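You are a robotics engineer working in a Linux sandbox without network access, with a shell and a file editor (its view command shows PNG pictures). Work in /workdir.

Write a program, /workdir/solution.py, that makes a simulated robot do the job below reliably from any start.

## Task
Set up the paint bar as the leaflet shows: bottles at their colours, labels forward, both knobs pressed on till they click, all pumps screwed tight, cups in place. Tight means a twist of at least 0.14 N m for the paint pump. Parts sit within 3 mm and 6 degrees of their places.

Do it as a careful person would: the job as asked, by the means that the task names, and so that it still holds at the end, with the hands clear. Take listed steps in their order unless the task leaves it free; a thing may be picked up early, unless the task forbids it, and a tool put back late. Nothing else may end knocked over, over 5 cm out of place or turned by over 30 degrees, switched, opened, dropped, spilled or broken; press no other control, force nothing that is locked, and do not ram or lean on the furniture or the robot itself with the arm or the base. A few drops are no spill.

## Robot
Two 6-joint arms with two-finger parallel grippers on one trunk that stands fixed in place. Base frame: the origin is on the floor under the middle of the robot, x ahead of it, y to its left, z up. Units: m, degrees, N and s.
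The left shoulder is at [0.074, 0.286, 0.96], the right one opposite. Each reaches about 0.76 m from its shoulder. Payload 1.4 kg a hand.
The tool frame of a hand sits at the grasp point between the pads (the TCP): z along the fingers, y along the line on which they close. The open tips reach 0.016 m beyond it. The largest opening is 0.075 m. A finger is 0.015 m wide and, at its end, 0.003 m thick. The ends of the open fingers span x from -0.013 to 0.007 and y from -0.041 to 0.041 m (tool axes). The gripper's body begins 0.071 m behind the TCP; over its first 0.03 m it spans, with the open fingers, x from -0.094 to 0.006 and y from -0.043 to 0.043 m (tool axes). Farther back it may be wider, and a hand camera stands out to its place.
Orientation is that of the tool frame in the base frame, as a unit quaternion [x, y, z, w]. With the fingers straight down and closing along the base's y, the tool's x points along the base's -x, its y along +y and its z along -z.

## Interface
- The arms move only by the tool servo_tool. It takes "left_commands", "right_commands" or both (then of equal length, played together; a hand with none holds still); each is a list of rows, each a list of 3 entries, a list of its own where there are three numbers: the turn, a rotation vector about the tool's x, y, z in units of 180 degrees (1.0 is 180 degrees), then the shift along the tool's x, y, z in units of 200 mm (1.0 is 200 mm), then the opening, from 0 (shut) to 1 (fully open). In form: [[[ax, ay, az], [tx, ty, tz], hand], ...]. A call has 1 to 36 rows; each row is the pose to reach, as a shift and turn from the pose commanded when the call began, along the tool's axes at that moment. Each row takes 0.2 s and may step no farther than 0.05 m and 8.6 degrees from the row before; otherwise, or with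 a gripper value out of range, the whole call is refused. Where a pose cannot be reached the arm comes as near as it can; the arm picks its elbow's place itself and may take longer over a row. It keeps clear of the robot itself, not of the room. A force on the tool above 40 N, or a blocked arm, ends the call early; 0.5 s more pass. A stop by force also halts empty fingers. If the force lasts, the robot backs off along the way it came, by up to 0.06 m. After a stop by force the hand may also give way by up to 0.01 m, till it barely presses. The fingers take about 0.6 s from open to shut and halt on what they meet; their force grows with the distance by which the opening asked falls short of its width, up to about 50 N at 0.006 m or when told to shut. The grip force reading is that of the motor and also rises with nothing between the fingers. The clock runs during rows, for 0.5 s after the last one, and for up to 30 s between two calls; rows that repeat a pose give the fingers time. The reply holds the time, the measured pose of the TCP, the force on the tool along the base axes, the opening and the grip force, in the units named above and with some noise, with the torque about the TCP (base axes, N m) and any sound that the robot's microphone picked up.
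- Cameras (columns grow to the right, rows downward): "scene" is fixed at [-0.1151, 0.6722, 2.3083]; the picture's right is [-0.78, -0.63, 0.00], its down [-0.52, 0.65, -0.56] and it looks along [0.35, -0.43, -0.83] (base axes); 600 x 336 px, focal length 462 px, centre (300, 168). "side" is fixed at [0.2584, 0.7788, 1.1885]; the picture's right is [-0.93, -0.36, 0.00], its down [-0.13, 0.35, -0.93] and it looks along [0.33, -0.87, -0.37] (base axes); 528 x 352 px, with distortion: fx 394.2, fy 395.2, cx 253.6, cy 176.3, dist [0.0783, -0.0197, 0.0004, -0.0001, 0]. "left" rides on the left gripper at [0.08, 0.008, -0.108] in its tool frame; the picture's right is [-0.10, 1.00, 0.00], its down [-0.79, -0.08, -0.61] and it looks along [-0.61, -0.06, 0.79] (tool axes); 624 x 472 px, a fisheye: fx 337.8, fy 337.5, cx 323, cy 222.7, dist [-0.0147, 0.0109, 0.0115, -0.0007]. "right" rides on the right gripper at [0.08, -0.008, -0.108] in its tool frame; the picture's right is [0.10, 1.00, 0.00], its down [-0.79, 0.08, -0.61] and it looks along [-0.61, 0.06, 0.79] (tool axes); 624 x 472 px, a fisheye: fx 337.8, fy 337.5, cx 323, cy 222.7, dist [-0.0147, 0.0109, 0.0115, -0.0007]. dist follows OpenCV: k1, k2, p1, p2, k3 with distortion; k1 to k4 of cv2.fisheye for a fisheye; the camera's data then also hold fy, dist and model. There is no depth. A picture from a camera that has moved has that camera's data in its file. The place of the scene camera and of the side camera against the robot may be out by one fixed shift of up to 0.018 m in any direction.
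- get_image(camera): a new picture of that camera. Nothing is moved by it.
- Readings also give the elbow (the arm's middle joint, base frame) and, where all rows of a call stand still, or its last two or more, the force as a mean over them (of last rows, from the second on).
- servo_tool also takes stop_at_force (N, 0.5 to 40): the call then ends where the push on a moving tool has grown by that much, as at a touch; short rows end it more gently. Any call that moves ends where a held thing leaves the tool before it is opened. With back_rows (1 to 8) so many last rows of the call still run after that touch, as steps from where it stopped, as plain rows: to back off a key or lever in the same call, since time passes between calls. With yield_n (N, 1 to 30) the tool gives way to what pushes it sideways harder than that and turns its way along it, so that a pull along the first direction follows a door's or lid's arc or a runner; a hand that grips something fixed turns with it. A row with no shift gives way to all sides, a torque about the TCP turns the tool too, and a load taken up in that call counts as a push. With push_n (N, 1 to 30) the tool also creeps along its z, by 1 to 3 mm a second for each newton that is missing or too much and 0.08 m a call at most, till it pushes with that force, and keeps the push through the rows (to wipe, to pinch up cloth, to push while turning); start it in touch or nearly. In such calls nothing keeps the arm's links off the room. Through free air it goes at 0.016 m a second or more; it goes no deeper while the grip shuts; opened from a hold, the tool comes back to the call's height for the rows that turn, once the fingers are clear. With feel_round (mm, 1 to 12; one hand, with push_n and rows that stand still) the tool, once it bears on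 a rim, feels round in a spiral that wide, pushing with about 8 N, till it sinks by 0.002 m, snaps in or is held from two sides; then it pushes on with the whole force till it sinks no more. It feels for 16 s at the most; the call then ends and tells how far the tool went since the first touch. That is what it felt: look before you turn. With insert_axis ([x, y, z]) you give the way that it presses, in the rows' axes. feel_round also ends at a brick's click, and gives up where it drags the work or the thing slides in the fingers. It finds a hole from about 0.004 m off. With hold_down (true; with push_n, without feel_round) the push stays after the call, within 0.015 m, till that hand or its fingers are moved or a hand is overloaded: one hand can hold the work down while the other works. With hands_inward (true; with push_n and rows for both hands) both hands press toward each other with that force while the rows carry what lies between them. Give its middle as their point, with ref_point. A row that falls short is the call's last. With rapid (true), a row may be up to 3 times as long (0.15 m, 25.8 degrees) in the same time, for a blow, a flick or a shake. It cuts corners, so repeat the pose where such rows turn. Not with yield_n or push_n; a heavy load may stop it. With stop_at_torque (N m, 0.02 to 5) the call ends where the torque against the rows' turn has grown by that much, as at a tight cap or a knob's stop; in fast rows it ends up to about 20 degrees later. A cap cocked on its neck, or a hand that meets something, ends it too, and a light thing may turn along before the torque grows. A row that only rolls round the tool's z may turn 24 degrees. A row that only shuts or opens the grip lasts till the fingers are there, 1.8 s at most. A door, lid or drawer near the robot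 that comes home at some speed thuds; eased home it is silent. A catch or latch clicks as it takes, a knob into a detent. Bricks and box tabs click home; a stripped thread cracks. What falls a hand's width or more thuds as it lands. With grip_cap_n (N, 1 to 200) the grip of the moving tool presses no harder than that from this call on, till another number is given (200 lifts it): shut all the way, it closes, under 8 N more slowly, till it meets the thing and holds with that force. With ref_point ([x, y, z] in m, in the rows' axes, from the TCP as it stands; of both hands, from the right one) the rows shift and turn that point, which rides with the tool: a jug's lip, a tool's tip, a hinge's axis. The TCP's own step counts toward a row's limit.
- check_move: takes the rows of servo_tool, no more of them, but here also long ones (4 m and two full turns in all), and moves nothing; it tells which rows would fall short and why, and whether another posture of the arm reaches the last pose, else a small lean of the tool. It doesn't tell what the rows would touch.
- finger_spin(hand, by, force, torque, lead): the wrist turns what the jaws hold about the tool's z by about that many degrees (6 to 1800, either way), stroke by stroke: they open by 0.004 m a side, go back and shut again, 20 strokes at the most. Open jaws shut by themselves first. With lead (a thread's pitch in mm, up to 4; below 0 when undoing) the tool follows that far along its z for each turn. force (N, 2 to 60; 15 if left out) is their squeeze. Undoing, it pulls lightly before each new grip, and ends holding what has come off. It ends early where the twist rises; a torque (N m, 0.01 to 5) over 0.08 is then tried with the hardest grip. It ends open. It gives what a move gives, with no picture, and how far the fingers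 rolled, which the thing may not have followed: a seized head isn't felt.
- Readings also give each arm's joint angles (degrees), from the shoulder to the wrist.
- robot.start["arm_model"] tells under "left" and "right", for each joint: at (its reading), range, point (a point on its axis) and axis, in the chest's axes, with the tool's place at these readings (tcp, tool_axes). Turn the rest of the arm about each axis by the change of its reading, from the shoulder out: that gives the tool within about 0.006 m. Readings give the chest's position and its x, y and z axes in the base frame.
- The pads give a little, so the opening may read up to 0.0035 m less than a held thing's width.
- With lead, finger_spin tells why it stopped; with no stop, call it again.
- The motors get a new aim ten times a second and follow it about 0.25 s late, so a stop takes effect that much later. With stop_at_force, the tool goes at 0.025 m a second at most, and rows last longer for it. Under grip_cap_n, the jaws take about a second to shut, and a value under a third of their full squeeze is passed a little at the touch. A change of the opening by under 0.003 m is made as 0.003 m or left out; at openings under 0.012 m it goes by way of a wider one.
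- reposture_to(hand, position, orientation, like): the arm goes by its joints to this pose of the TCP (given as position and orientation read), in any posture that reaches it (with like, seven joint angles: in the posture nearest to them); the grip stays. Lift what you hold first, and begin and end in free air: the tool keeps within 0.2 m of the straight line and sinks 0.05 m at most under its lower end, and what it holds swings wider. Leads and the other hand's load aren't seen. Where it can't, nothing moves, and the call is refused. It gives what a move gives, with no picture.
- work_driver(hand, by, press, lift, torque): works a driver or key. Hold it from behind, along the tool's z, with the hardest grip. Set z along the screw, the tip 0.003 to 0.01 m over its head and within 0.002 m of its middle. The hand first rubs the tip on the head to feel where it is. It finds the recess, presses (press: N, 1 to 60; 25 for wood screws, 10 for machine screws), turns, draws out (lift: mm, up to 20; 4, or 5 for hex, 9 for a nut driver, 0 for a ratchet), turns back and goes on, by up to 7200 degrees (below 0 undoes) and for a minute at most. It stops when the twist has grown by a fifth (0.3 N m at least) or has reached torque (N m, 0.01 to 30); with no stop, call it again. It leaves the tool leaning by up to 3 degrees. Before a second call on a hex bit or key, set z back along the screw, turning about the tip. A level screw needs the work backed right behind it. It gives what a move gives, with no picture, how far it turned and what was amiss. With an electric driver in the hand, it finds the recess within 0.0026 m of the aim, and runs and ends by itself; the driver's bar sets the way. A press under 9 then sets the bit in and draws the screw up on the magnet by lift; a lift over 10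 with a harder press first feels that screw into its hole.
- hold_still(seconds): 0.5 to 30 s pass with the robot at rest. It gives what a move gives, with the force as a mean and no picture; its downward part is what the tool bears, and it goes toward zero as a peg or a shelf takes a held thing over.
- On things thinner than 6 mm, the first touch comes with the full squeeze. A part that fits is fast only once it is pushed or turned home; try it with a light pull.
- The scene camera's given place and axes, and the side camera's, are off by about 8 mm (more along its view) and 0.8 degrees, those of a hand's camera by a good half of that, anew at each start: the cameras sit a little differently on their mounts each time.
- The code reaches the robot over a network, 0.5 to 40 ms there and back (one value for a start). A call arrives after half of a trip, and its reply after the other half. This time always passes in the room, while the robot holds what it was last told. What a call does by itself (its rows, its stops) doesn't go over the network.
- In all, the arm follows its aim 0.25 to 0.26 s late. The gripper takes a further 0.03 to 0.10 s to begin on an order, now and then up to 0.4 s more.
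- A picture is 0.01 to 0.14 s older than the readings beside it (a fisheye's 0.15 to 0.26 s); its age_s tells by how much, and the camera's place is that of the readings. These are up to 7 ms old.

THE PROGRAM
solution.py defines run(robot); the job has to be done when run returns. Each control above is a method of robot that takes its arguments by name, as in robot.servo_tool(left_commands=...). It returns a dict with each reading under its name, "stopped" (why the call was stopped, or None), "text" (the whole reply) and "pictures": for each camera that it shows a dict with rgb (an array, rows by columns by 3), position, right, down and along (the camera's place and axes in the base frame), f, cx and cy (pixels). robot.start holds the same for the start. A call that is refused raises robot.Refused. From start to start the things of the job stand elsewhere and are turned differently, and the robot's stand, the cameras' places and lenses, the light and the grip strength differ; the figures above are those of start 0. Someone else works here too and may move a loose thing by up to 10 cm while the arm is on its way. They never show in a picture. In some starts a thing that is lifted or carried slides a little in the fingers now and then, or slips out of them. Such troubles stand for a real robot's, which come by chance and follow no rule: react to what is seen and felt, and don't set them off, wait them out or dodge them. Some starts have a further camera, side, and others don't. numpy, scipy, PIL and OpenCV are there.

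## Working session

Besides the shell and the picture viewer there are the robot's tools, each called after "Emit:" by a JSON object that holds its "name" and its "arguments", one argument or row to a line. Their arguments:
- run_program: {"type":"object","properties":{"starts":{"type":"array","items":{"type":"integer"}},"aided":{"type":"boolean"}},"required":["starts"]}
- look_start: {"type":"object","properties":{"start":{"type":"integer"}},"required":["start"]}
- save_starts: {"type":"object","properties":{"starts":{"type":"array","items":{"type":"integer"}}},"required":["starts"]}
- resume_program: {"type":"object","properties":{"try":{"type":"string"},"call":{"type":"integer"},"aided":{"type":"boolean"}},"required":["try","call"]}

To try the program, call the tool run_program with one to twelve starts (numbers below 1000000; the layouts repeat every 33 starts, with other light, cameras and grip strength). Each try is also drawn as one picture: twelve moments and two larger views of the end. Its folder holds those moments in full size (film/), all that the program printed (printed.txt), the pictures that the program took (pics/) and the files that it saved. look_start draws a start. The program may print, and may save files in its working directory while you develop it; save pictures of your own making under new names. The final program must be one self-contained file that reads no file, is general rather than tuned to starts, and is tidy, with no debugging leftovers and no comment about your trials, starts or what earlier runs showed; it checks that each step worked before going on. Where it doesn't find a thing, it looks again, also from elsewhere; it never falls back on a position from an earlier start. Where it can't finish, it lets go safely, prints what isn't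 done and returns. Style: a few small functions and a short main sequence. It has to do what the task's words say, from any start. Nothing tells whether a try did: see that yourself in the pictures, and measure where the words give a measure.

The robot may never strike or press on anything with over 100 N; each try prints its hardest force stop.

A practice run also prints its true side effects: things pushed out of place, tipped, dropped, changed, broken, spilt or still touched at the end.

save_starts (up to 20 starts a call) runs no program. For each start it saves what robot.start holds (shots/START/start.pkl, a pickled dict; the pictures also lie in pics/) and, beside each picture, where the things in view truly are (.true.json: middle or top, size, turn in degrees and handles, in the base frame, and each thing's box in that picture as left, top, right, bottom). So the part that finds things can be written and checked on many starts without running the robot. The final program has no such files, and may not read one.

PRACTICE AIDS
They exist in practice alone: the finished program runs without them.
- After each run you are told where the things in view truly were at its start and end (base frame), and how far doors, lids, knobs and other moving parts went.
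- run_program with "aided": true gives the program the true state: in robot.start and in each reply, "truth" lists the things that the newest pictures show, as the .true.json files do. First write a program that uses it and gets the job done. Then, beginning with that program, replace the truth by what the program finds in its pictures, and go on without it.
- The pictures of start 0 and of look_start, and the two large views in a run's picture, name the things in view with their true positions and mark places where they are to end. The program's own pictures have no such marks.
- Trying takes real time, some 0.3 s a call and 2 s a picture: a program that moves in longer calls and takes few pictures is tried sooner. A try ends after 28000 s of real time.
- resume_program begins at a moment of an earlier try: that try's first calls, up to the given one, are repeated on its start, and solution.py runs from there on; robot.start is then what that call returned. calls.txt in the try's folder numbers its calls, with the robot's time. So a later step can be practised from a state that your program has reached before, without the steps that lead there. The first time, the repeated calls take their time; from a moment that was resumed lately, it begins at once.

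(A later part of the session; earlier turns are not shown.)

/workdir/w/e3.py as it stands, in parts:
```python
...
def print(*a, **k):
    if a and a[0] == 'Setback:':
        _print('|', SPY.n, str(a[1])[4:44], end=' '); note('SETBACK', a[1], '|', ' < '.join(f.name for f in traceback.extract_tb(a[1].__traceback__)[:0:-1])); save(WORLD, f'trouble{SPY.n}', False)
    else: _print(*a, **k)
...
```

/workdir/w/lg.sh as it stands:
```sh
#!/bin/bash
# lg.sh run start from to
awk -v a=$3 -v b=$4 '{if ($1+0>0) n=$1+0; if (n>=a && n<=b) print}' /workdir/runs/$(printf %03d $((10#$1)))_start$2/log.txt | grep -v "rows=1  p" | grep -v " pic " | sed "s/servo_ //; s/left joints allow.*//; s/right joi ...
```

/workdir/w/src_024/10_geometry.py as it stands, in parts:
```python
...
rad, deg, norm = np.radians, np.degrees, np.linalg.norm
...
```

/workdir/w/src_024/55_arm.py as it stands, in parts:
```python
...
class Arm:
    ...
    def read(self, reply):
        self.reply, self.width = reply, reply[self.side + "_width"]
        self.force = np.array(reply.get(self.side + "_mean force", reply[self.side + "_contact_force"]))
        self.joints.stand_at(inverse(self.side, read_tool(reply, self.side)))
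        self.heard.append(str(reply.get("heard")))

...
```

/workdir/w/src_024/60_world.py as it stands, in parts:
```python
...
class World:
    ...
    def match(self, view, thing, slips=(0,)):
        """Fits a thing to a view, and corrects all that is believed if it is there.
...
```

```bash
cd /workdir/w; W=230 ./lg.sh 24 84 51 66 | cut -c1-230; echo ...; W=260 ./lg.sh 24 84 150 175; grep -n 'missing\|SETBACK' ../runs/024_start84/log.txt | head -12 | cut -c1-200
```

```text
51 t=81.2 r rows=1 {'grip_cap_n': 200} p=[ 265.4 -472.5 1029.1] F=[0.6, 0.4, 0.6] w=42.0 
52 t=85.6 r rows=19 p=[448.9 -57.5 813.8] F=[0.2, -0.1, 0.5] w=42.0 err=[1.2 1.9 1.6] 0.8 
# look 54 r bas 0.53/301(2)
55 t=87.7 r rows=3 p=[448. -61.9 794.2] F=[-0.1, -0.7, 0.7] w=42.0 err=[ 0.9 0.5 -0.3] 0.1 
56 t=88.6 r rows=2 p=[447.2 -66.2 790.4] F=[0.3, -0.3, -0.4] w=42.0 err=[-1.1 -1.9 -4.1] 0.4 
# look 58 r bas 0.55/254(2)
59 t=90.7 r rows=3 p=[451. -69.7 776.8] F=[-0.6, -0.2, 1.0] w=42.0 err=[ 1.1 -0.6 1. ] 0.3 
60 t=91.8 r rows=1 {'grip_cap_n': 200} p=[450.1 -70. 774.9] F=[1.5, 1.5, 1.8] w=16.2 
61 t=93.4 r rows=6 p=[462.5 -61.8 826.5] F=[1.6, 0.6, -0.3] w=0.0 stopped in row 6 (right hand): the held thing left the tool; the comma err=[12.3 8.4 23.8] 3.9 
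62 t=94.3 r rows=1 {'grip_cap_n': 200} p=[462.3 -61.2 825.8] F=[0.3, -0.2, 0.7] w=42.3 
63 t=95.8 r rows=5 p=[454.7 -53.2 862.7] F=[0.5, -0.5, 0.1] w=42.3 err=[-1.8 -0. -1.8] 0.6 
# SETBACK the right arm was stopped in row 6 (right hand): the held thing left the tool; the commanded pose is now the measured one | take_stop < play < _p < follow < _f < glide < settle < carry_base < place_base < install
# [trouble63] call 63 t=96 cpu=32
64 t=100.0 r rows=18 p=[ 264.6 -472.8 1029.7] F=[1.9, -0.1, 0.4] w=42.3 err=[-2.2 0.8 -0.3] 0.4 
65 t=101.9 l rows=6 p=[370.5 383.6 989.8] F=[0.2, 0.6, 0.1] w=75.0 err=[ 0.4 -0.5 -0.3] 0.5 
...
# look 150 l whi 0.40/77(1)
# take white left cost 2.2 tilt 30 w 22 signs [ 0.3 -3.3 -1.9 0. ]
151 t=214.2 l rows=1 {'grip_cap_n': 200} p=[522.2 378.7 950.8] F=[-0.6, -0.5, -0.7] w=50.0 
152 t=215.8 l rows=5 p=[558.4 309.5 905.8] F=[0.2, 0.3, 1.2] w=50.0 err=[-0.7 -0.7 -0.7] 0.2 
# look 154 l whi 0.43/85(2)
155 t=217.8 l rows=3 p=[565.4 299.9 887.9] F=[-1.0, 0.0, -0.4] w=50.0 err=[-1.5 0. -1.8] 0.5 
156 t=218.7 l rows=2 p=[568.3 300.6 889.2] F=[0.5, -0.7, -0.3] w=50.0 err=[ 1.4 0.7 -0.5] 0.4 
# look 158 l whi 0.42/82(1)
159 t=220.7 l rows=3 p=[575.6 293. 874.6] F=[-1.4, 0.2, 0.2] w=50.0 err=[ 1.2 -0.7 1.5] 0.3 
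160 t=221.6 l rows=2 p=[576.1 293.4 872.8] F=[0.9, 0.5, 0.4] w=50.0 err=[ 1.6 -0.3 -0.3] 0.5 
161 t=222.5 l rows=2 p=[575.3 294.2 872.4] F=[-0.2, 0.0, 0.4] w=50.0 err=[ 0.8 0.5 -0.6] 0.4 
162 t=223.7 l rows=1 {'grip_cap_n': 200} p=[573.4 293.8 872.7] F=[-0.2, 0.6, -0.5] w=23.1 
163 t=225.2 l rows=5 p=[572.2 294.6 900.9] F=[0.0, 0.2, -3.4] w=23.1 err=[-1.2 0.8 -1.8] 0.5 
# look 165 l whi 0.45/73(1)
# width 23.1 white true [-323.1 169.7 102. ] yaw -94 tilt 1 z [0.773, 0.91] | mine [-324.7 168.9 102.3] yaw -94.4 tilt 0.8
166 t=229.1 l rows=4 p=[577.7 230.9 921.4] F=[-1.5, 0.7, -2.4] w=23.1 err=[-1.1 -0.6 4.4] 0.2 
167 t=232.6 l rows=15 p=[ 503.8 197.4 1019. ] F=[-1.7, 0.1, -2.9] w=23.1 err=[-0.1 1.8 1.2] 0.5 
168 t=234.5 l rows=7 p=[493.6 69.8 914.2] F=[-0.6, 1.2, -2.8] w=23.1 err=[-0.8 -0.5 2. ] 0.2 
169 t=235.7 l rows=3 p=[440.9 63.9 907.9] F=[1.7, -1.4, -3.0] w=23.1 err=[ 1.1 -2.1 0.9] 0.3 
170 t=236.6 r rows=1 {'grip_cap_n': 200} p=[ 264.5 -473.1 1029. ] F=[-0.3, -0.3, -0.8] w=75.0 
171 t=241.1 r rows=19 p=[ 491.1 -112. 886.6] F=[0.1, -0.1, -0.1] w=75.0 stopped in row 19 (right hand): the force on the tool passed its limit stops so far: 1, the hardest at 40 N err=[ 15.4 -44.9 3.4] 8.4 
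# SETBACK the right arm was stopped in row 19 (right hand): the force on the tool passed its limit at 40 N (the readings are from after the stop); the commanded pose is now the measured one | take_stop < play < _p < follow < _f < travel < go_to_any < go_to_see
# [trouble171] call 171 t=241 cpu=42
# look 173 l whi 0.53/76(0) yel 0.18/49!(2) rai 0.19/77!(2) cup 0.17/37!(1) cup 0.15/37!(2)
174 t=242.9 l rows=2 p=[437. 64.7 900.9] F=[-0.2, -0.1, -2.9] w=23.1 stops so far: 1, the hardest at 40 N err=[-1.5 0.3 -3.9] 0.6 
175 t=246.8 r rows=17 p=[ 265.2 -473.3 1021.5] F=[0.3, -1.0, 0.0] w=75.0 stops so far: 1, the hardest at 40 N err=[-1.6 0.3 -8.5] 1.6 
51:#  missing []
68:#  SETBACK the right arm was stopped in row 6 (right hand): the held thing left the tool; the commanded pose is now the measured one | take_stop < play < _p < follow < _f < glide < settle < carry_b
122:#  missing []
191:#  SETBACK the right arm was stopped in row 19 (right hand): the force on the tool passed its limit at 40 N (the readings are from after the stop); the commanded pose is now the measured one | tak
344:#  missing [('cup', 1)]
524:#  SETBACK forced drop | _p < follow < _f < travel < insert < insert < install
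599:#  missing []
675:#  SETBACK the left arm was stopped in row 5 (left hand): the held thing left the tool; the commanded pose is now the measured one | take_stop < play < _p < follow < _f < glide < take < take < tak
734:#  missing []
882:#  SETBACK forced drop | _p < follow < _f < travel < insert < insert < install
941:#  missing []
1711:#  SETBACK forced drop | _p < follow < _f < travel < insert < insert < install
```

View /workdir/runs/024_start82/film.png

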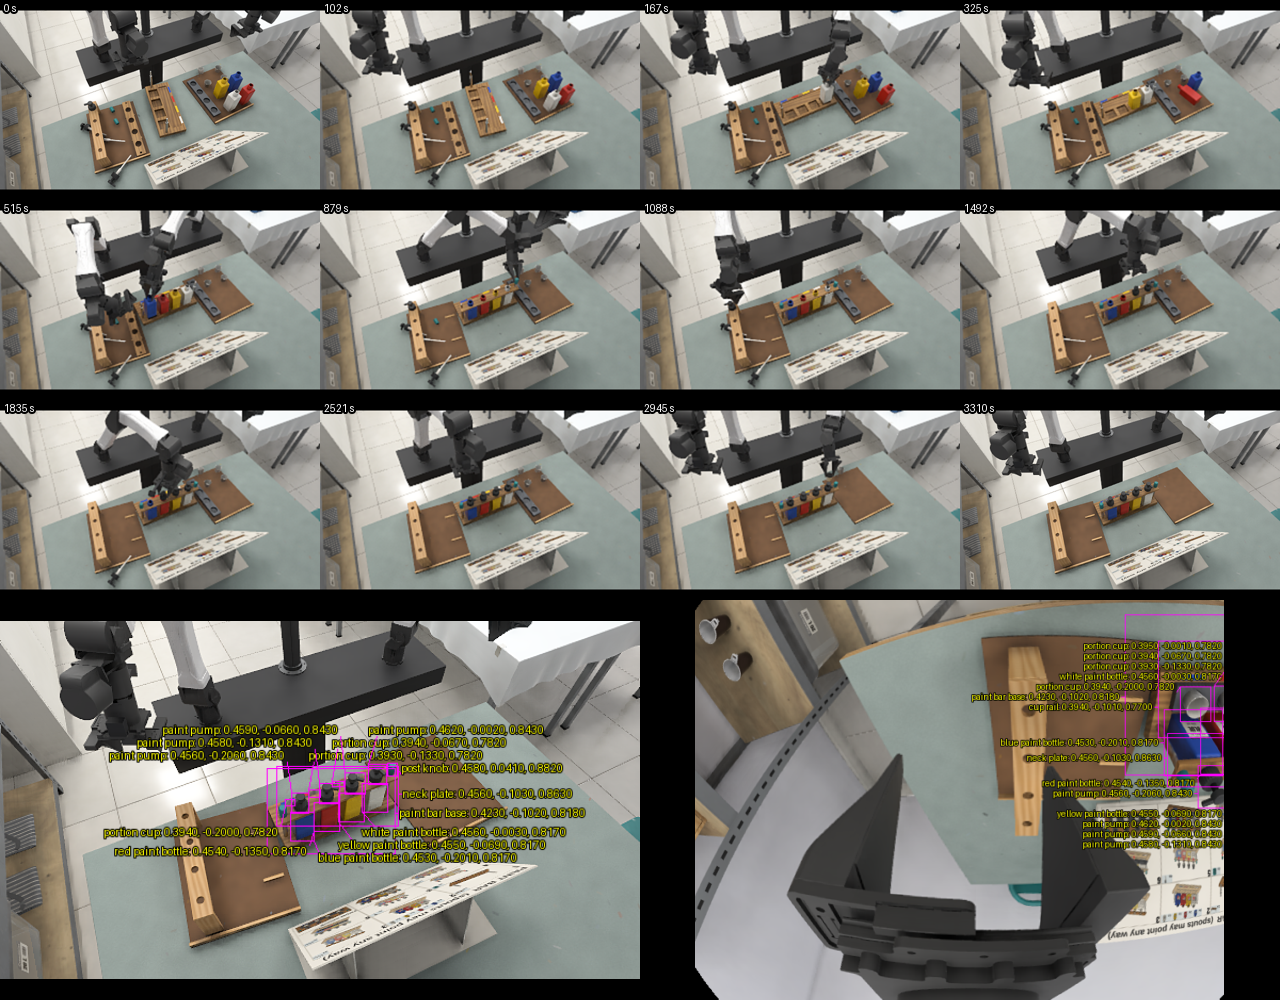

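```bash
cd /workdir/w; W=200 ./lg.sh 24 84 110 150 | grep -v "^[0-9]* t=.*rows=[0-9] " ; ls ../runs/024_start84/v_1[2-9][0-9].pkl | xargs -n1 basename | tr '\n' ' '; python - <<'E'
exec(open('rs.py').read().split("if __name__")[0])
import inspect
print(inspect.getsource(fresh) if 0 else open('rs.py').read()[:1500])
E
python sv.py 24 84 165 173
```

```text
112 t=149.3 r rows=10 p=[ 248.4 -527.3 1029.4] F=[0.7, 0.0, -0.8] w=75.0 err=[ 0.4 1.5 -0.5] 0.4 
# missing []
117 t=160.5 r rows=19 p=[451.2 -69.8 817.7] F=[0.1, -0.1, 0.3] w=42.0 err=[1.5 2.3 2.7] 0.5 
# look 119 r bas 0.61/257(1)
# look 123 r bas 0.58/230(1)
128 t=174.8 r rows=25 p=[434.5 -19.9 807.4] F=[-1.7, -0.9, -5.0] w=16.2 err=[0.9 0.6 4.1] 0.5 
# look 134 r bas 0.62/269(3)
135 t=185.0 r rows=14 p=[ 482.2 -282.5 1085.3] F=[0.5, -0.6, 0.5] w=42.1 err=[ 0.4 -1.8 0.4] 0.6 
136 t=188.0 r rows=12 p=[ 265.8 -472.6 1028.8] F=[1.2, -0.3, 0.2] w=42.1 err=[-1. 1. -1.2] 0.4 
137 t=192.2 l rows=18 p=[546.6 296.5 928.2] F=[-1.0, 0.2, -0.6] w=75.0 err=[-1. -0.9 2.4] 0.4 
# look 139 l whi 0.45/93(4)
140 t=199.7 l rows=30 p=[547.1 274.1 928.7] F=[-0.6, 0.8, 0.3] w=75.0 
# look 143 l whi 0.56/102(3) cup 0.22/37!(0)
144 t=205.3 l rows=14 p=[484.9 298.7 928.7] F=[1.3, 0.0, 0.6] w=75.0 err=[-0.9 -0.7 -1.1] 0.1 
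# look 147 l whi 0.36/90(1)
# look 150 l whi 0.40/77(1)
# take white left cost 2.2 tilt 30 w 22 signs [ 0.3 -3.3 -1.9 0. ]
v_123.pkl v_134.pkl v_139.pkl v_143.pkl v_147.pkl v_150.pkl v_154.pkl v_158.pkl v_165.pkl v_173.pkl # rebuild the views of the survey that follows a checkpoint
from vis import *
import glob,json
def views_after(W,run,st,a,b):
    V=[]
    fs=sorted(glob.glob(f'/workdir/runs/{int(run):03d}_start{st}/pics/*.png'),key=lambda s:int(s.split('/')[-1].split('_')[0]))
    for f in fs:
        n,side=f.split('/')[-1][:-4].split('_')
        if not a<int(n)<=b or side not in SIDES: continue
        p=json.load(open(f[:-3]+'json')); p['rgb']=cv2.imread(f)[...,::-1]; arm=W.arms[side=='right']; q0=arm.joints.q
        arm.joints.stand_at(inverse(side,read_camera(p)@inv(arm.mount))); arm.width=WIDEST; v=arm.snap(p); v.screens=[(Balls(*W.other(arm).balls(posture(W.other(arm),*SURVEY[-1]))),np.eye(4))]; v.n=int(n); V.append(v)
    return V
def fresh(run,st,tag):
    W=ck(run,st,tag); W.tried=[]; [setattr(a,"stops",np.zeros((0,6))) for a in W.arms]
    for t in W.known: t.kind=KINDS[t.name]; t.shape=t.kind.shape
    return W
if __name__=='__main__':
    W=fresh(18,6,'trouble1826'); V=views_after(W,18,6,1826,1879); print([v.n for v in V]); W.recall(V,[W.base]); W.recall(V)
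    print(W.base.pose[:3,3],[ (t.name,t.pose[:3,3]) for t in W.named('rack','right tray')])
    kind=KINDS['pump']; spots=np.stack(grid(np.arange(W.edge,0.85,0.005),np.arange(-0.77,0.6,0.005)),1)
    for tw in W.named('pump'): spots=spots[norm(spots-tw.pose[:2,3],axis=1)>0.022]
    for rests in kind.rests:
        for T in hunches(V,kind,rests,spots,5):
            e,T2,_=W.weigh(V,'pump',T); print(T[:3,3],T[:3,2],'%.1f'%e
```

View /workdir/w/a.png

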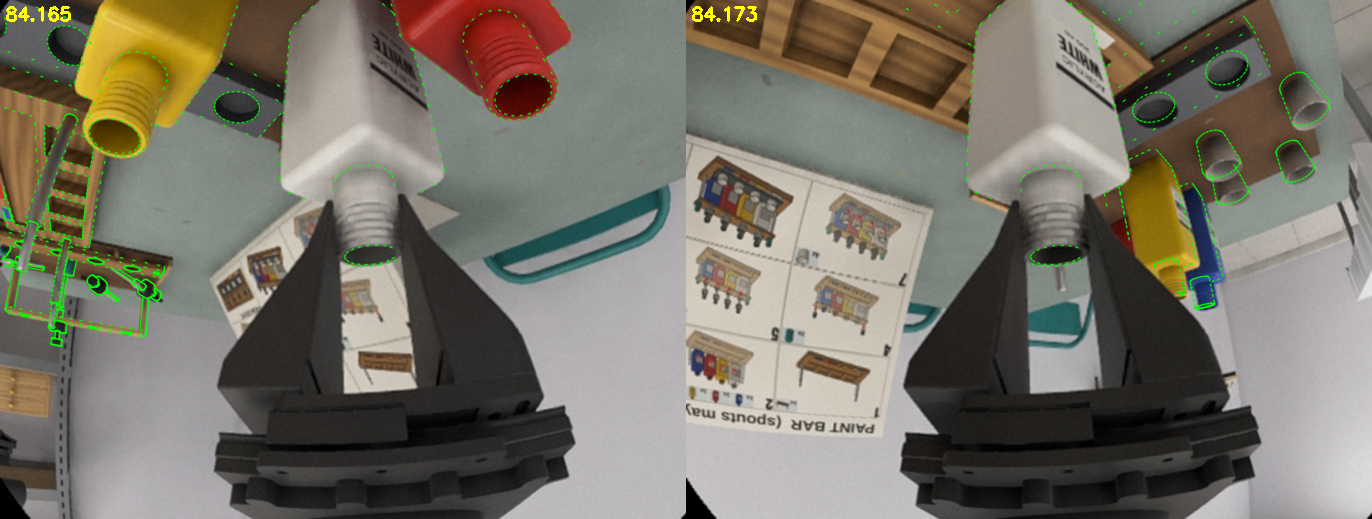

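```bash
cd /workdir/w; for a in "71 1215 1229" "82 1440 1454" "86 1253 1267" "86 1537 1551" "7 820 833"; do set -- $a; echo "== $a"; W=150 ./lg.sh 24 $1 $2 $3 | grep -v 'trouble\|SETBACK' | grep '^#\|grip_cap' | tail -6; done; for a in "84 1862 1885" "92 1720 1747" "90 54 66" "82 2015 2026" "82 2075 2085"; do set -- $a; echo "== $a"; W=170 ./lg.sh 24 $1 $2 $3 | grep -v 'trouble\|SETBACK' | grep '^#\|grip_cap' | tail -7; done
```

```text
== 71 1215 1229
# take pump right cost 9.2 tilt 24 w 6 signs [ 0.6 -1.3 -4.4 -6.1]
1217 t=1699.8 r rows=1 {'grip_cap_n': 200} p=[ 609.8 -375.7 859.2] F=[-0.1, -0.5, 0.2] w=15.7 
# look 1220 r pum 0.51/58(2)
# look 1224 r pum 0.54/25(1)
1227 t=1710.3 r rows=1 {'grip_cap_n': 30} p=[ 647.9 -339.4 782.1] F=[-0.2, 0.1, 0.0] w=0.0 
1228 t=1711.7 r rows=1 {'grip_cap_n': 200} p=[ 647.6 -339.2 781.9] F=[-1.6, -0.5, -0.2] w=16.0 
== 82 1440 1454
# look 1441 l pum 0.43/71(1)
# look 1445 l pum 0.46/71(1)
1452 t=2174.0 l rows=1 {'grip_cap_n': 30} p=[622.6 92.1 785.5] F=[-0.6, 1.1, 3.8] w=0.0 
1453 t=2174.9 l rows=1 {'grip_cap_n': 200} p=[629.2 87.5 791.4] F=[0.0, 0.2, 4.3] w=19.8 
== 86 1253 1267
# look 1256 r pum 0.45/48(3)
# look 1260 r pum 0.40/46!(1)
1265 t=1788.6 r rows=1 {'grip_cap_n': 30} p=[ 673.5 -328.2 779.6] F=[1.3, 0.3, -1.4] w=0.0 
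1266 t=1789.5 r rows=1 {'grip_cap_n': 200} p=[ 675. -328.3 781.1] F=[0.5, -0.4, 0.1] w=16.0 
== 86 1537 1551
1537 t=2228.3 r rows=1 {'grip_cap_n': 200} p=[ 426.3 -132.5 889.8] F=[-0.4, 0.7, 0.4] w=45.2 
# look 1543 r bas 0.65/133(0) pum 0.61/64(1) blu 0.29/19!(1) red 0.13/9!(0) pla 0.39/55!(0) kno 0.80/30(1) pum 0.61/68(0) pum 0.53/34(0)
# look 1547 r bas 0.61/128(1) pum 0.58/64(1) blu 0.32/17!(1) pla 0.46/47(0) kno 0.74/30(1) pum 0.56/59(0)
1549 t=2245.6 r rows=1 {'grip_cap_n': 18} p=[ 431.3 -131. 888.3] F=[-0.1, -0.9, 1.6] w=38.9 
1550 t=2246.6 r rows=1 {'grip_cap_n': 200} p=[ 431.1 -131.1 888.3] F=[0.9, 0.2, 0.0] w=44.9 
== 7 820 833
# look 821 r pum 0.48/105(1) pum 0.00/95!(0)
# look 824 r pum 0.49/101(1) pum 0.00/94!(0)
831 t=1218.6 r rows=1 {'grip_cap_n': 30} p=[ 376.9 -219.9 770.2] F=[-5.4, -6.0, 17.7] w=13.9 
832 t=1219.6 r rows=1 {'grip_cap_n': 200} p=[ 378. -213.2 773.4] F=[-2.4, -2.2, 14.1] w=39.0 
== 84 1862 1885
# dip [0. 0.] [ 0.5 0.6 -5.9]
# look 1879 l bas 0.70/113(1) cup 0.38/25!(1) blu 0.38/12!(1) red 0.53/26(0) yel 0.46/13(1) whi 0.77/11(2) pla 0.53/31(1) rai 0.47/113(0) cup 0.66/16(1) pum 0.38/9!(0) pu
# look 1881 r bas 0.61/109(0) blu 0.45/14(0) red 0.64/11(0) cup 0.72/23(1) kno 0.61/30(2) pum 0.54/75(1) pum 0.51/54(0)
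# sits 5.2 cup true [ 34. -27. 45.] yaw 124 tilt 4 z [0.767, 0.803] | mine [ 33.2 -27. 43.8] yaw -180.0 tilt 0.3
1882 t=2966.6 l rows=1 {'grip_cap_n': 200} p=[371.8 -61.9 802.8] F=[-0.8, 1.2, 0.2] w=52.6 stops so far: 1, the hardest at 40 N
# look 1885 r bas 0.62/127(0) cup 0.40/12!(2) blu 0.45/14(0) red 0.52/14(1) cup 0.77/23(0) kno 0.61/30(2) pum 0.55/75(0) pum 0.51/54(0)
# sits 5.2
== 92 1720 1747
# dip [0.7 2.5] [ 0.2 2.4 -4.1]
# look 1741 l bas 0.68/116(1) cup 0.42/24!(1) blu 0.47/13(2) red 0.84/26(1) yel 0.45/13(0) whi 0.64/10(1) pla 0.53/36(0) rai 0.44/117(1) cup 0.33/20!(2) pum 0.24/8!(0) pu
# look 1743 r bas 0.51/82(1) cup 0.49/13(1) kno 0.80/30(4) pum 0.55/67(2)
# sits 5.2 cup true [ 35.4 -25.4 45. ] yaw -73 tilt 6 z [0.766, 0.804] | mine [ 33.4 -23.7 43.4] yaw 0.5 tilt 1.9
1744 t=2611.2 l rows=1 {'grip_cap_n': 200} p=[ 364.7 -120.1 803.5] F=[1.4, -0.7, 0.0] w=53.0 
# look 1747 r bas 0.56/94(0) cup 0.48/16!(5) kno 0.78/30(4) pum 0.56/67(1)
# sits 5.2
== 90 54 66
# look 55 r bas 0.52/372(2)
# look 59 r bas 0.52/339(1)
== 82 2015 2026
# look 2019 r bas 0.64/78(1) cup 0.63/16(1) blu 0.50/10(2) kno 0.74/28(3) pum 0.49/72(1)
# sits -0.0
# done cup true [-33.5 -29.6 42. ] yaw -180 tilt 2 z [0.765, 0.799] | mine [-33.1 -27.6 38.7] yaw 150.0 tilt 1.8
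# [cup14] call 2019 t=2967 cpu=295
# take cup right cost 1.9 tilt 42 w 38 signs [0.]
2022 t=2975.2 r rows=1 {'grip_cap_n': 200} p=[ 357.9 -223.8 986.3] F=[0.0, -0.3, -0.1] w=52.9 
# look 2026 r cup 0.08/37!(0)
== 82 2075 2085
# missing []
# take cup right cost 2.6 tilt 44 w 38 signs [0.]
2081 t=3043.5 r rows=1 {'grip_cap_n': 200} p=[ 263.9 -473.9 1030.1] F=[1.5, -0.1, 0.2] w=52.9 
# look 2085 r cup 0.16/37!(2)
```

```bash
cd /workdir/w; cat > t87.py <<'E'
import glob,re,numpy as np
R=[]
for f in sorted(glob.glob('/workdir/runs/02[2-4]_start*/log.txt')):
    L=open(f,errors='ignore').read().split('\n')
    for i,l in enumerate(L):
        m=re.match(r'(\d+) t=.* servo_ (.) rows=(\d+) .*p=\[([^\]]*)\] F=\[([^\]]*)\].* w=([\d.]+) (.*)err=\[([^\]]*)\] ([\d.]+) (P.*)?',l)
        if m and not m[10] and 'stopped' not in m[7] and 'DROP' not in ''.join(L[i:i+3]):
            F=np.array(eval(m[5])); e=np.array(m[8].split(),float); R.append((f.split('/')[3],int(m[1]),np.linalg.norm(F),np.linalg.norm(e),F,e,float(m[6]),m[4],next((x[:60] for x in L[i:i+4] if 'SETBACK' in x),'')))
e=np.array([r[3] for r in R]); print(len(R),np.percentile(e,[50,90,99,99.9]))
for r in R:
    if r[3]>14: print(r[0],r[1],'F %.1f e %.0f'%r[2:4],r[4],r[5].round(),r[6],r[8])
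n=0;k=0
for f in sorted(glob.glob('/workdir/runs/02[0-4]_start*/log.txt')):
    for l in open(f,errors='ignore'):
        m=re.match(r'#  look (\d+) . bas ([\d.]+)/(\d+)',l)
        if m:
            n+=1
            if int(m[3])>25 and float(m[2])<0.24: print(f.split('/')[3],l[:130].strip())
print(n)
E
python t87.py
```

```text
22696 [ 2.16333077  4.37378555  7.97066496 81.06645629]
022_start32 705 F 2.7 e 18 [-2.2  0.7 -1.4] [ 6.  1. 17.] 4.8 
022_start32 1385 F 2.0 e 40 [-1.5 -0.9 -0.9] [ 22. -31.  10.] 75.0 
022_start32 1405 F 1.4 e 16 [ 0.6 -0.3 -1.2] [ -3.  -4. -16.] 30.7 
022_start33 116 F 0.8 e 53 [-0.8  0.2  0.2] [ 29. -44.  10.] 74.9 
022_start33 119 F 1.1 e 26 [ 0.  -1.1 -0.2] [ -9. -20. -14.] 74.9 
022_start33 120 F 1.2 e 83 [ 1.  -0.4  0.6] [-82.  -3. -14.] 74.9 
022_start33 121 F 0.8 e 129 [-0.1 -0.8 -0.2] [-127.  -15.  -14.] 74.9 
022_start33 122 F 0.3 e 202 [ 0.1  0.3 -0.1] [-138. -147.  -15.] 74.9 
022_start33 123 F 0.3 e 153 [-0.2 -0.2  0.2] [ -55. -143.   -0.] 74.9 
022_start33 126 F 0.9 e 65 [0.2 0.9 0. ] [-50.  15. -40.] 74.9 
022_start33 127 F 0.7 e 198 [-0.5  0.5  0.1] [-175.   92.   18.] 74.9 
022_start33 130 F 0.3 e 65 [-0.3  0.   0.1] [-50.  15. -40.] 74.9 
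022_start33 131 F 0.8 e 286 [ 0.2 -0.4 -0.7] [-238.  155.   34.] 74.9 
022_start33 134 F 1.1 e 151 [ 0.  -1.   0.4] [-78. 129.   2.] 74.9 
022_start33 135 F 0.5 e 457 [ 0.5 -0.2  0. ] [-202.  408.   34.] 74.9 
022_start33 138 F 0.4 e 388 [ 0.  -0.4  0.2] [ 23. 384.  49.] 74.9 
022_start33 141 F 0.5 e 337 [0.2 0.4 0.3] [ -4. 336.  10.] 74.9 
022_start33 142 F 0.8 e 337 [-0.4  0.7  0. ] [ -4. 336.  10.] 74.9 
022_start33 1224 F 2.1 e 18 [ 2.  -0.3  0.4] [ 5.  1. 17.] 17.9 
022_start54 136 F 1.8 e 56 [-1.8 -0.3  0. ] [-47. -28. -15.] 75.0 
022_start59 227 F 1.9 e 15 [ 0.1 -0.5 -1.8] [ 5. -4. 13.] 23.2 
022_start62 1064 F 5.7 e 20 [ 3.3 -1.1 -4.5] [ -3.   4. -19.] 4.6 
022_start62 1096 F 5.4 e 23 [ 1.2 -1.4 -5.1] [ -5.   4. -22.] 4.6 
022_start62 1128 F 5.0 e 22 [ 1.  -1.4 -4.7] [ -4.   4. -21.] 4.6 
022_start62 1158 F 3.6 e 23 [ 2.7 -0.2 -2.3] [ -8.   2. -22.] 19.5 
022_start63 889 F 0.9 e 31 [-0.4  0.5  0.7] [ 7. 29.  9.] 75.0 
022_start63 962 F 0.7 e 19 [ 0.3  0.6 -0.3] [  2.   1. -19.] 31.4 
023_start38 1243 F 0.6 e 15 [-0.6  0.   0.2] [-11.   0. -10.] 31.1 
023_start38 1269 F 4.9 e 14 [-3.   1.3  3.6] [ 4. -5. 12.] 30.8 
023_start38 1270 F 5.3 e 15 [-2.  -0.4  4.9] [ 4. -5. 13.] 30.8 
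023_start38 1275 F 4.9 e 16 [-3.1  0.5  3.7] [ 6. -6. 14.] 30.8 #  SETBACK the left arm has met something | review < follow 
023_start38 1277 F 5.8 e 17 [-0.4 -1.1  5.7] [ 7. -6. 15.] 30.8 #  SETBACK the left arm has met something | review < follow 
023_start38 1297 F 1.4 e 59 [-0.9 -0.9 -0.5] [ -4. -59.  -6.] 75.0 
023_start45 1165 F 2.7 e 17 [-2.2  0.   1.6] [ 4.  2. 16.] 17.9 
023_start53 366 F 3.7 e 19 [ 3.4 -1.2 -0.7] [ -8.   2. -17.] 50.0 #  SETBACK the fingers missed the blue | shut < close_on < t
023_start53 557 F 2.6 e 25 [ 2.4 -1.  -0.2] [-11.   1. -23.] 50.0 
023_start53 558 F 2.1 e 15 [-2.1  0.   0.2] [ 6.  0. 13.] 50.0 
023_start53 995 F 3.5 e 71 [2.8 0.5 2.1] [ 69. -12.  15.] 75.2 
024_start7 740 F 4.2 e 31 [ 1.3 -0.6 -4. ] [ -8.  -4. -30.] 31.7 
024_start7 743 F 1.3 e 33 [ 0.4 -0.8 -1. ] [ 2.  2. 32.] 31.7 
024_start7 744 F 0.5 e 22 [ 0.2 -0.4  0.1] [ 3.  5. 22.] 31.7 
024_start7 748 F 1.4 e 27 [ 0.8  0.8 -0.9] [ -0.  -1. -27.] 31.7 
024_start7 833 F 1.9 e 15 [ 1.4  0.7 -1.1] [ -1.   1. -15.] 39.4 #  SETBACK the fingers missed the pump | shut < close_on < t
024_start7 1347 F 0.5 e 48 [ 0.5  0.  -0.1] [ 40. -25.   8.] 75.0 
024_start7 1383 F 1.4 e 35 [-0.6  1.2 -0.3] [ 1. 34. -1.] 75.0 
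024_start7 1384 F 0.9 e 40 [-0.7  0.2 -0.6] [28. 26. 14.] 75.0 
024_start7 1414 F 0.3 e 103 [-0.3  0.1 -0.1] [33. 75. 62.] 75.0 
024_start7 1447 F 0.8 e 67 [ 0.2 -0.5  0.6] [64. 20.  9.] 75.0 
024_start7 1450 F 1.4 e 112 [ 0.6 -0.9  0.9] [ -7. 104. -41.] 75.0 
024_start7 1451 F 0.9 e 121 [0.8 0.2 0.4] [-20. 119.  -1.] 75.0 
024_start7 1471 F 3.3 e 23 [2.3 2.3 0.5] [-4. 22.  3.] 31.7 #  SETBACK the right arm has met something | review < follow
024_start7 1484 F 0.8 e 80 [0.3 0.3 0.7] [23. 41. 65.] 75.0 
024_start7 1503 F 3.3 e 19 [0.5 3.2 0.3] [-2. 15. 12.] 31.7 #  SETBACK the right arm was stopped in row 8 (right hand): 
024_start7 1516 F 1.5 e 45 [-0.7 -0.2 -1.3] [ 4. 44. -9.] 75.0 
024_start7 1517 F 1.1 e 109 [-0.5  0.8 -0.6] [83. 70. 13.] 75.0 
024_start7 1520 F 0.6 e 161 [-0.2  0.5 -0.2] [ 12. 157. -33.] 75.0 
024_start7 1521 F 2.0 e 169 [-1.6  0.6 -1. ] [ -0. 169.   3.] 75.0 
024_start7 1553 F 0.7 e 84 [ 0.7 -0.2  0.1] [22. 44. 68.] 75.0 
024_start7 1581 F 1.7 e 34 [1.4 0.8 0.5] [20. 26. -9.] 74.9 
024_start7 1586 F 0.2 e 89 [0.2 0.1 0.1] [42. 53. 58.] 75.0 
024_start7 1618 F 1.2 e 87 [-0.6  0.9  0.5] [72. 48. -9.] 75.0 
024_start7 1619 F 0.2 e 110 [-0.2  0.   0.1] [46. 97. 20.] 75.0 
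024_start7 1647 F 1.7 e 92 [ 1.6 -0.1 -0.4] [-43.  -5.  81.] 32.3 #  SETBACK the right arm has met something | review < follow
024_start82 1454 F 0.5 e 26 [ 0.5 -0.2 -0.1] [-12.   3. -22.] 20.2 #  SETBACK the fingers missed the pump | shut < close_on < t
024_start84 187 F 2.5 e 34 [-1.8 -1.  -1.4] [-32. -12.   0.] 75.0 
024_start87 180 F 0.8 e 132 [0.1 0.2 0.8] [ 87.  86. -49.] 38.2 
024_start90 931 F 1.5 e 15 [-0.7  0.8 -1. ] [-1. -1. 15.] 44.6 
020_start19 #  look 117 l bas 0.20/88!(3) whi 0.45/70(1)
020_start19 #  look 119 r bas 0.10/154!(2) whi 0.53/64(7)
020_start20 #  look 55 r bas 0.09/372!(4)
021_start23 #  look 126 l bas 0.19/39!(1) whi 0.36/66(1)
021_start25 #  look 193 l bas 0.21/76!(1) red 0.52/35(1) yel 0.52/35(1) whi 0.41/35(1)
021_start29 #  look 97 r bas 0.20/148!(10) whi 0.44/79(3)
022_start54 #  look 119 r bas 0.14/138!(2) whi 0.26/78!(3)
022_start62 #  look 695 r bas 0.23/37!(1) pum 0.36/53(0) blu 0.51/33(1) red 0.49/41(1) yel 0.58/32(1) whi 0.34/28!(0) pla 0.69/27(0) kno 0.60/
023_start53 #  look 57 r bas 0.06/351!(2)
024_start82 #  look 902 l bas 0.22/30!(0) pum 0.50/72(1) red 0.62/52(1) yel 0.45/55(0) whi 0.37/23!(0) pla 0.56/69(2) kno 0.27/20!(1)
024_start97 #  look 1153 l bas 0.21/34!(0) pum 0.47/34(0) red 0.37/24!(1) yel 0.47/23(0) whi 0.26/10!(1) pla 0.51/28(0) pum 0.45/68(1) pum 0.5
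024_start97 #  look 1162 l bas 0.19/30!(0) pum 0.38/37(1) red 0.33/18!(1) yel 0.49/22(1) whi 0.29/10!(1) pla 0.40/24!(0) pum 0.43/68(1) pum 0.
6580
```

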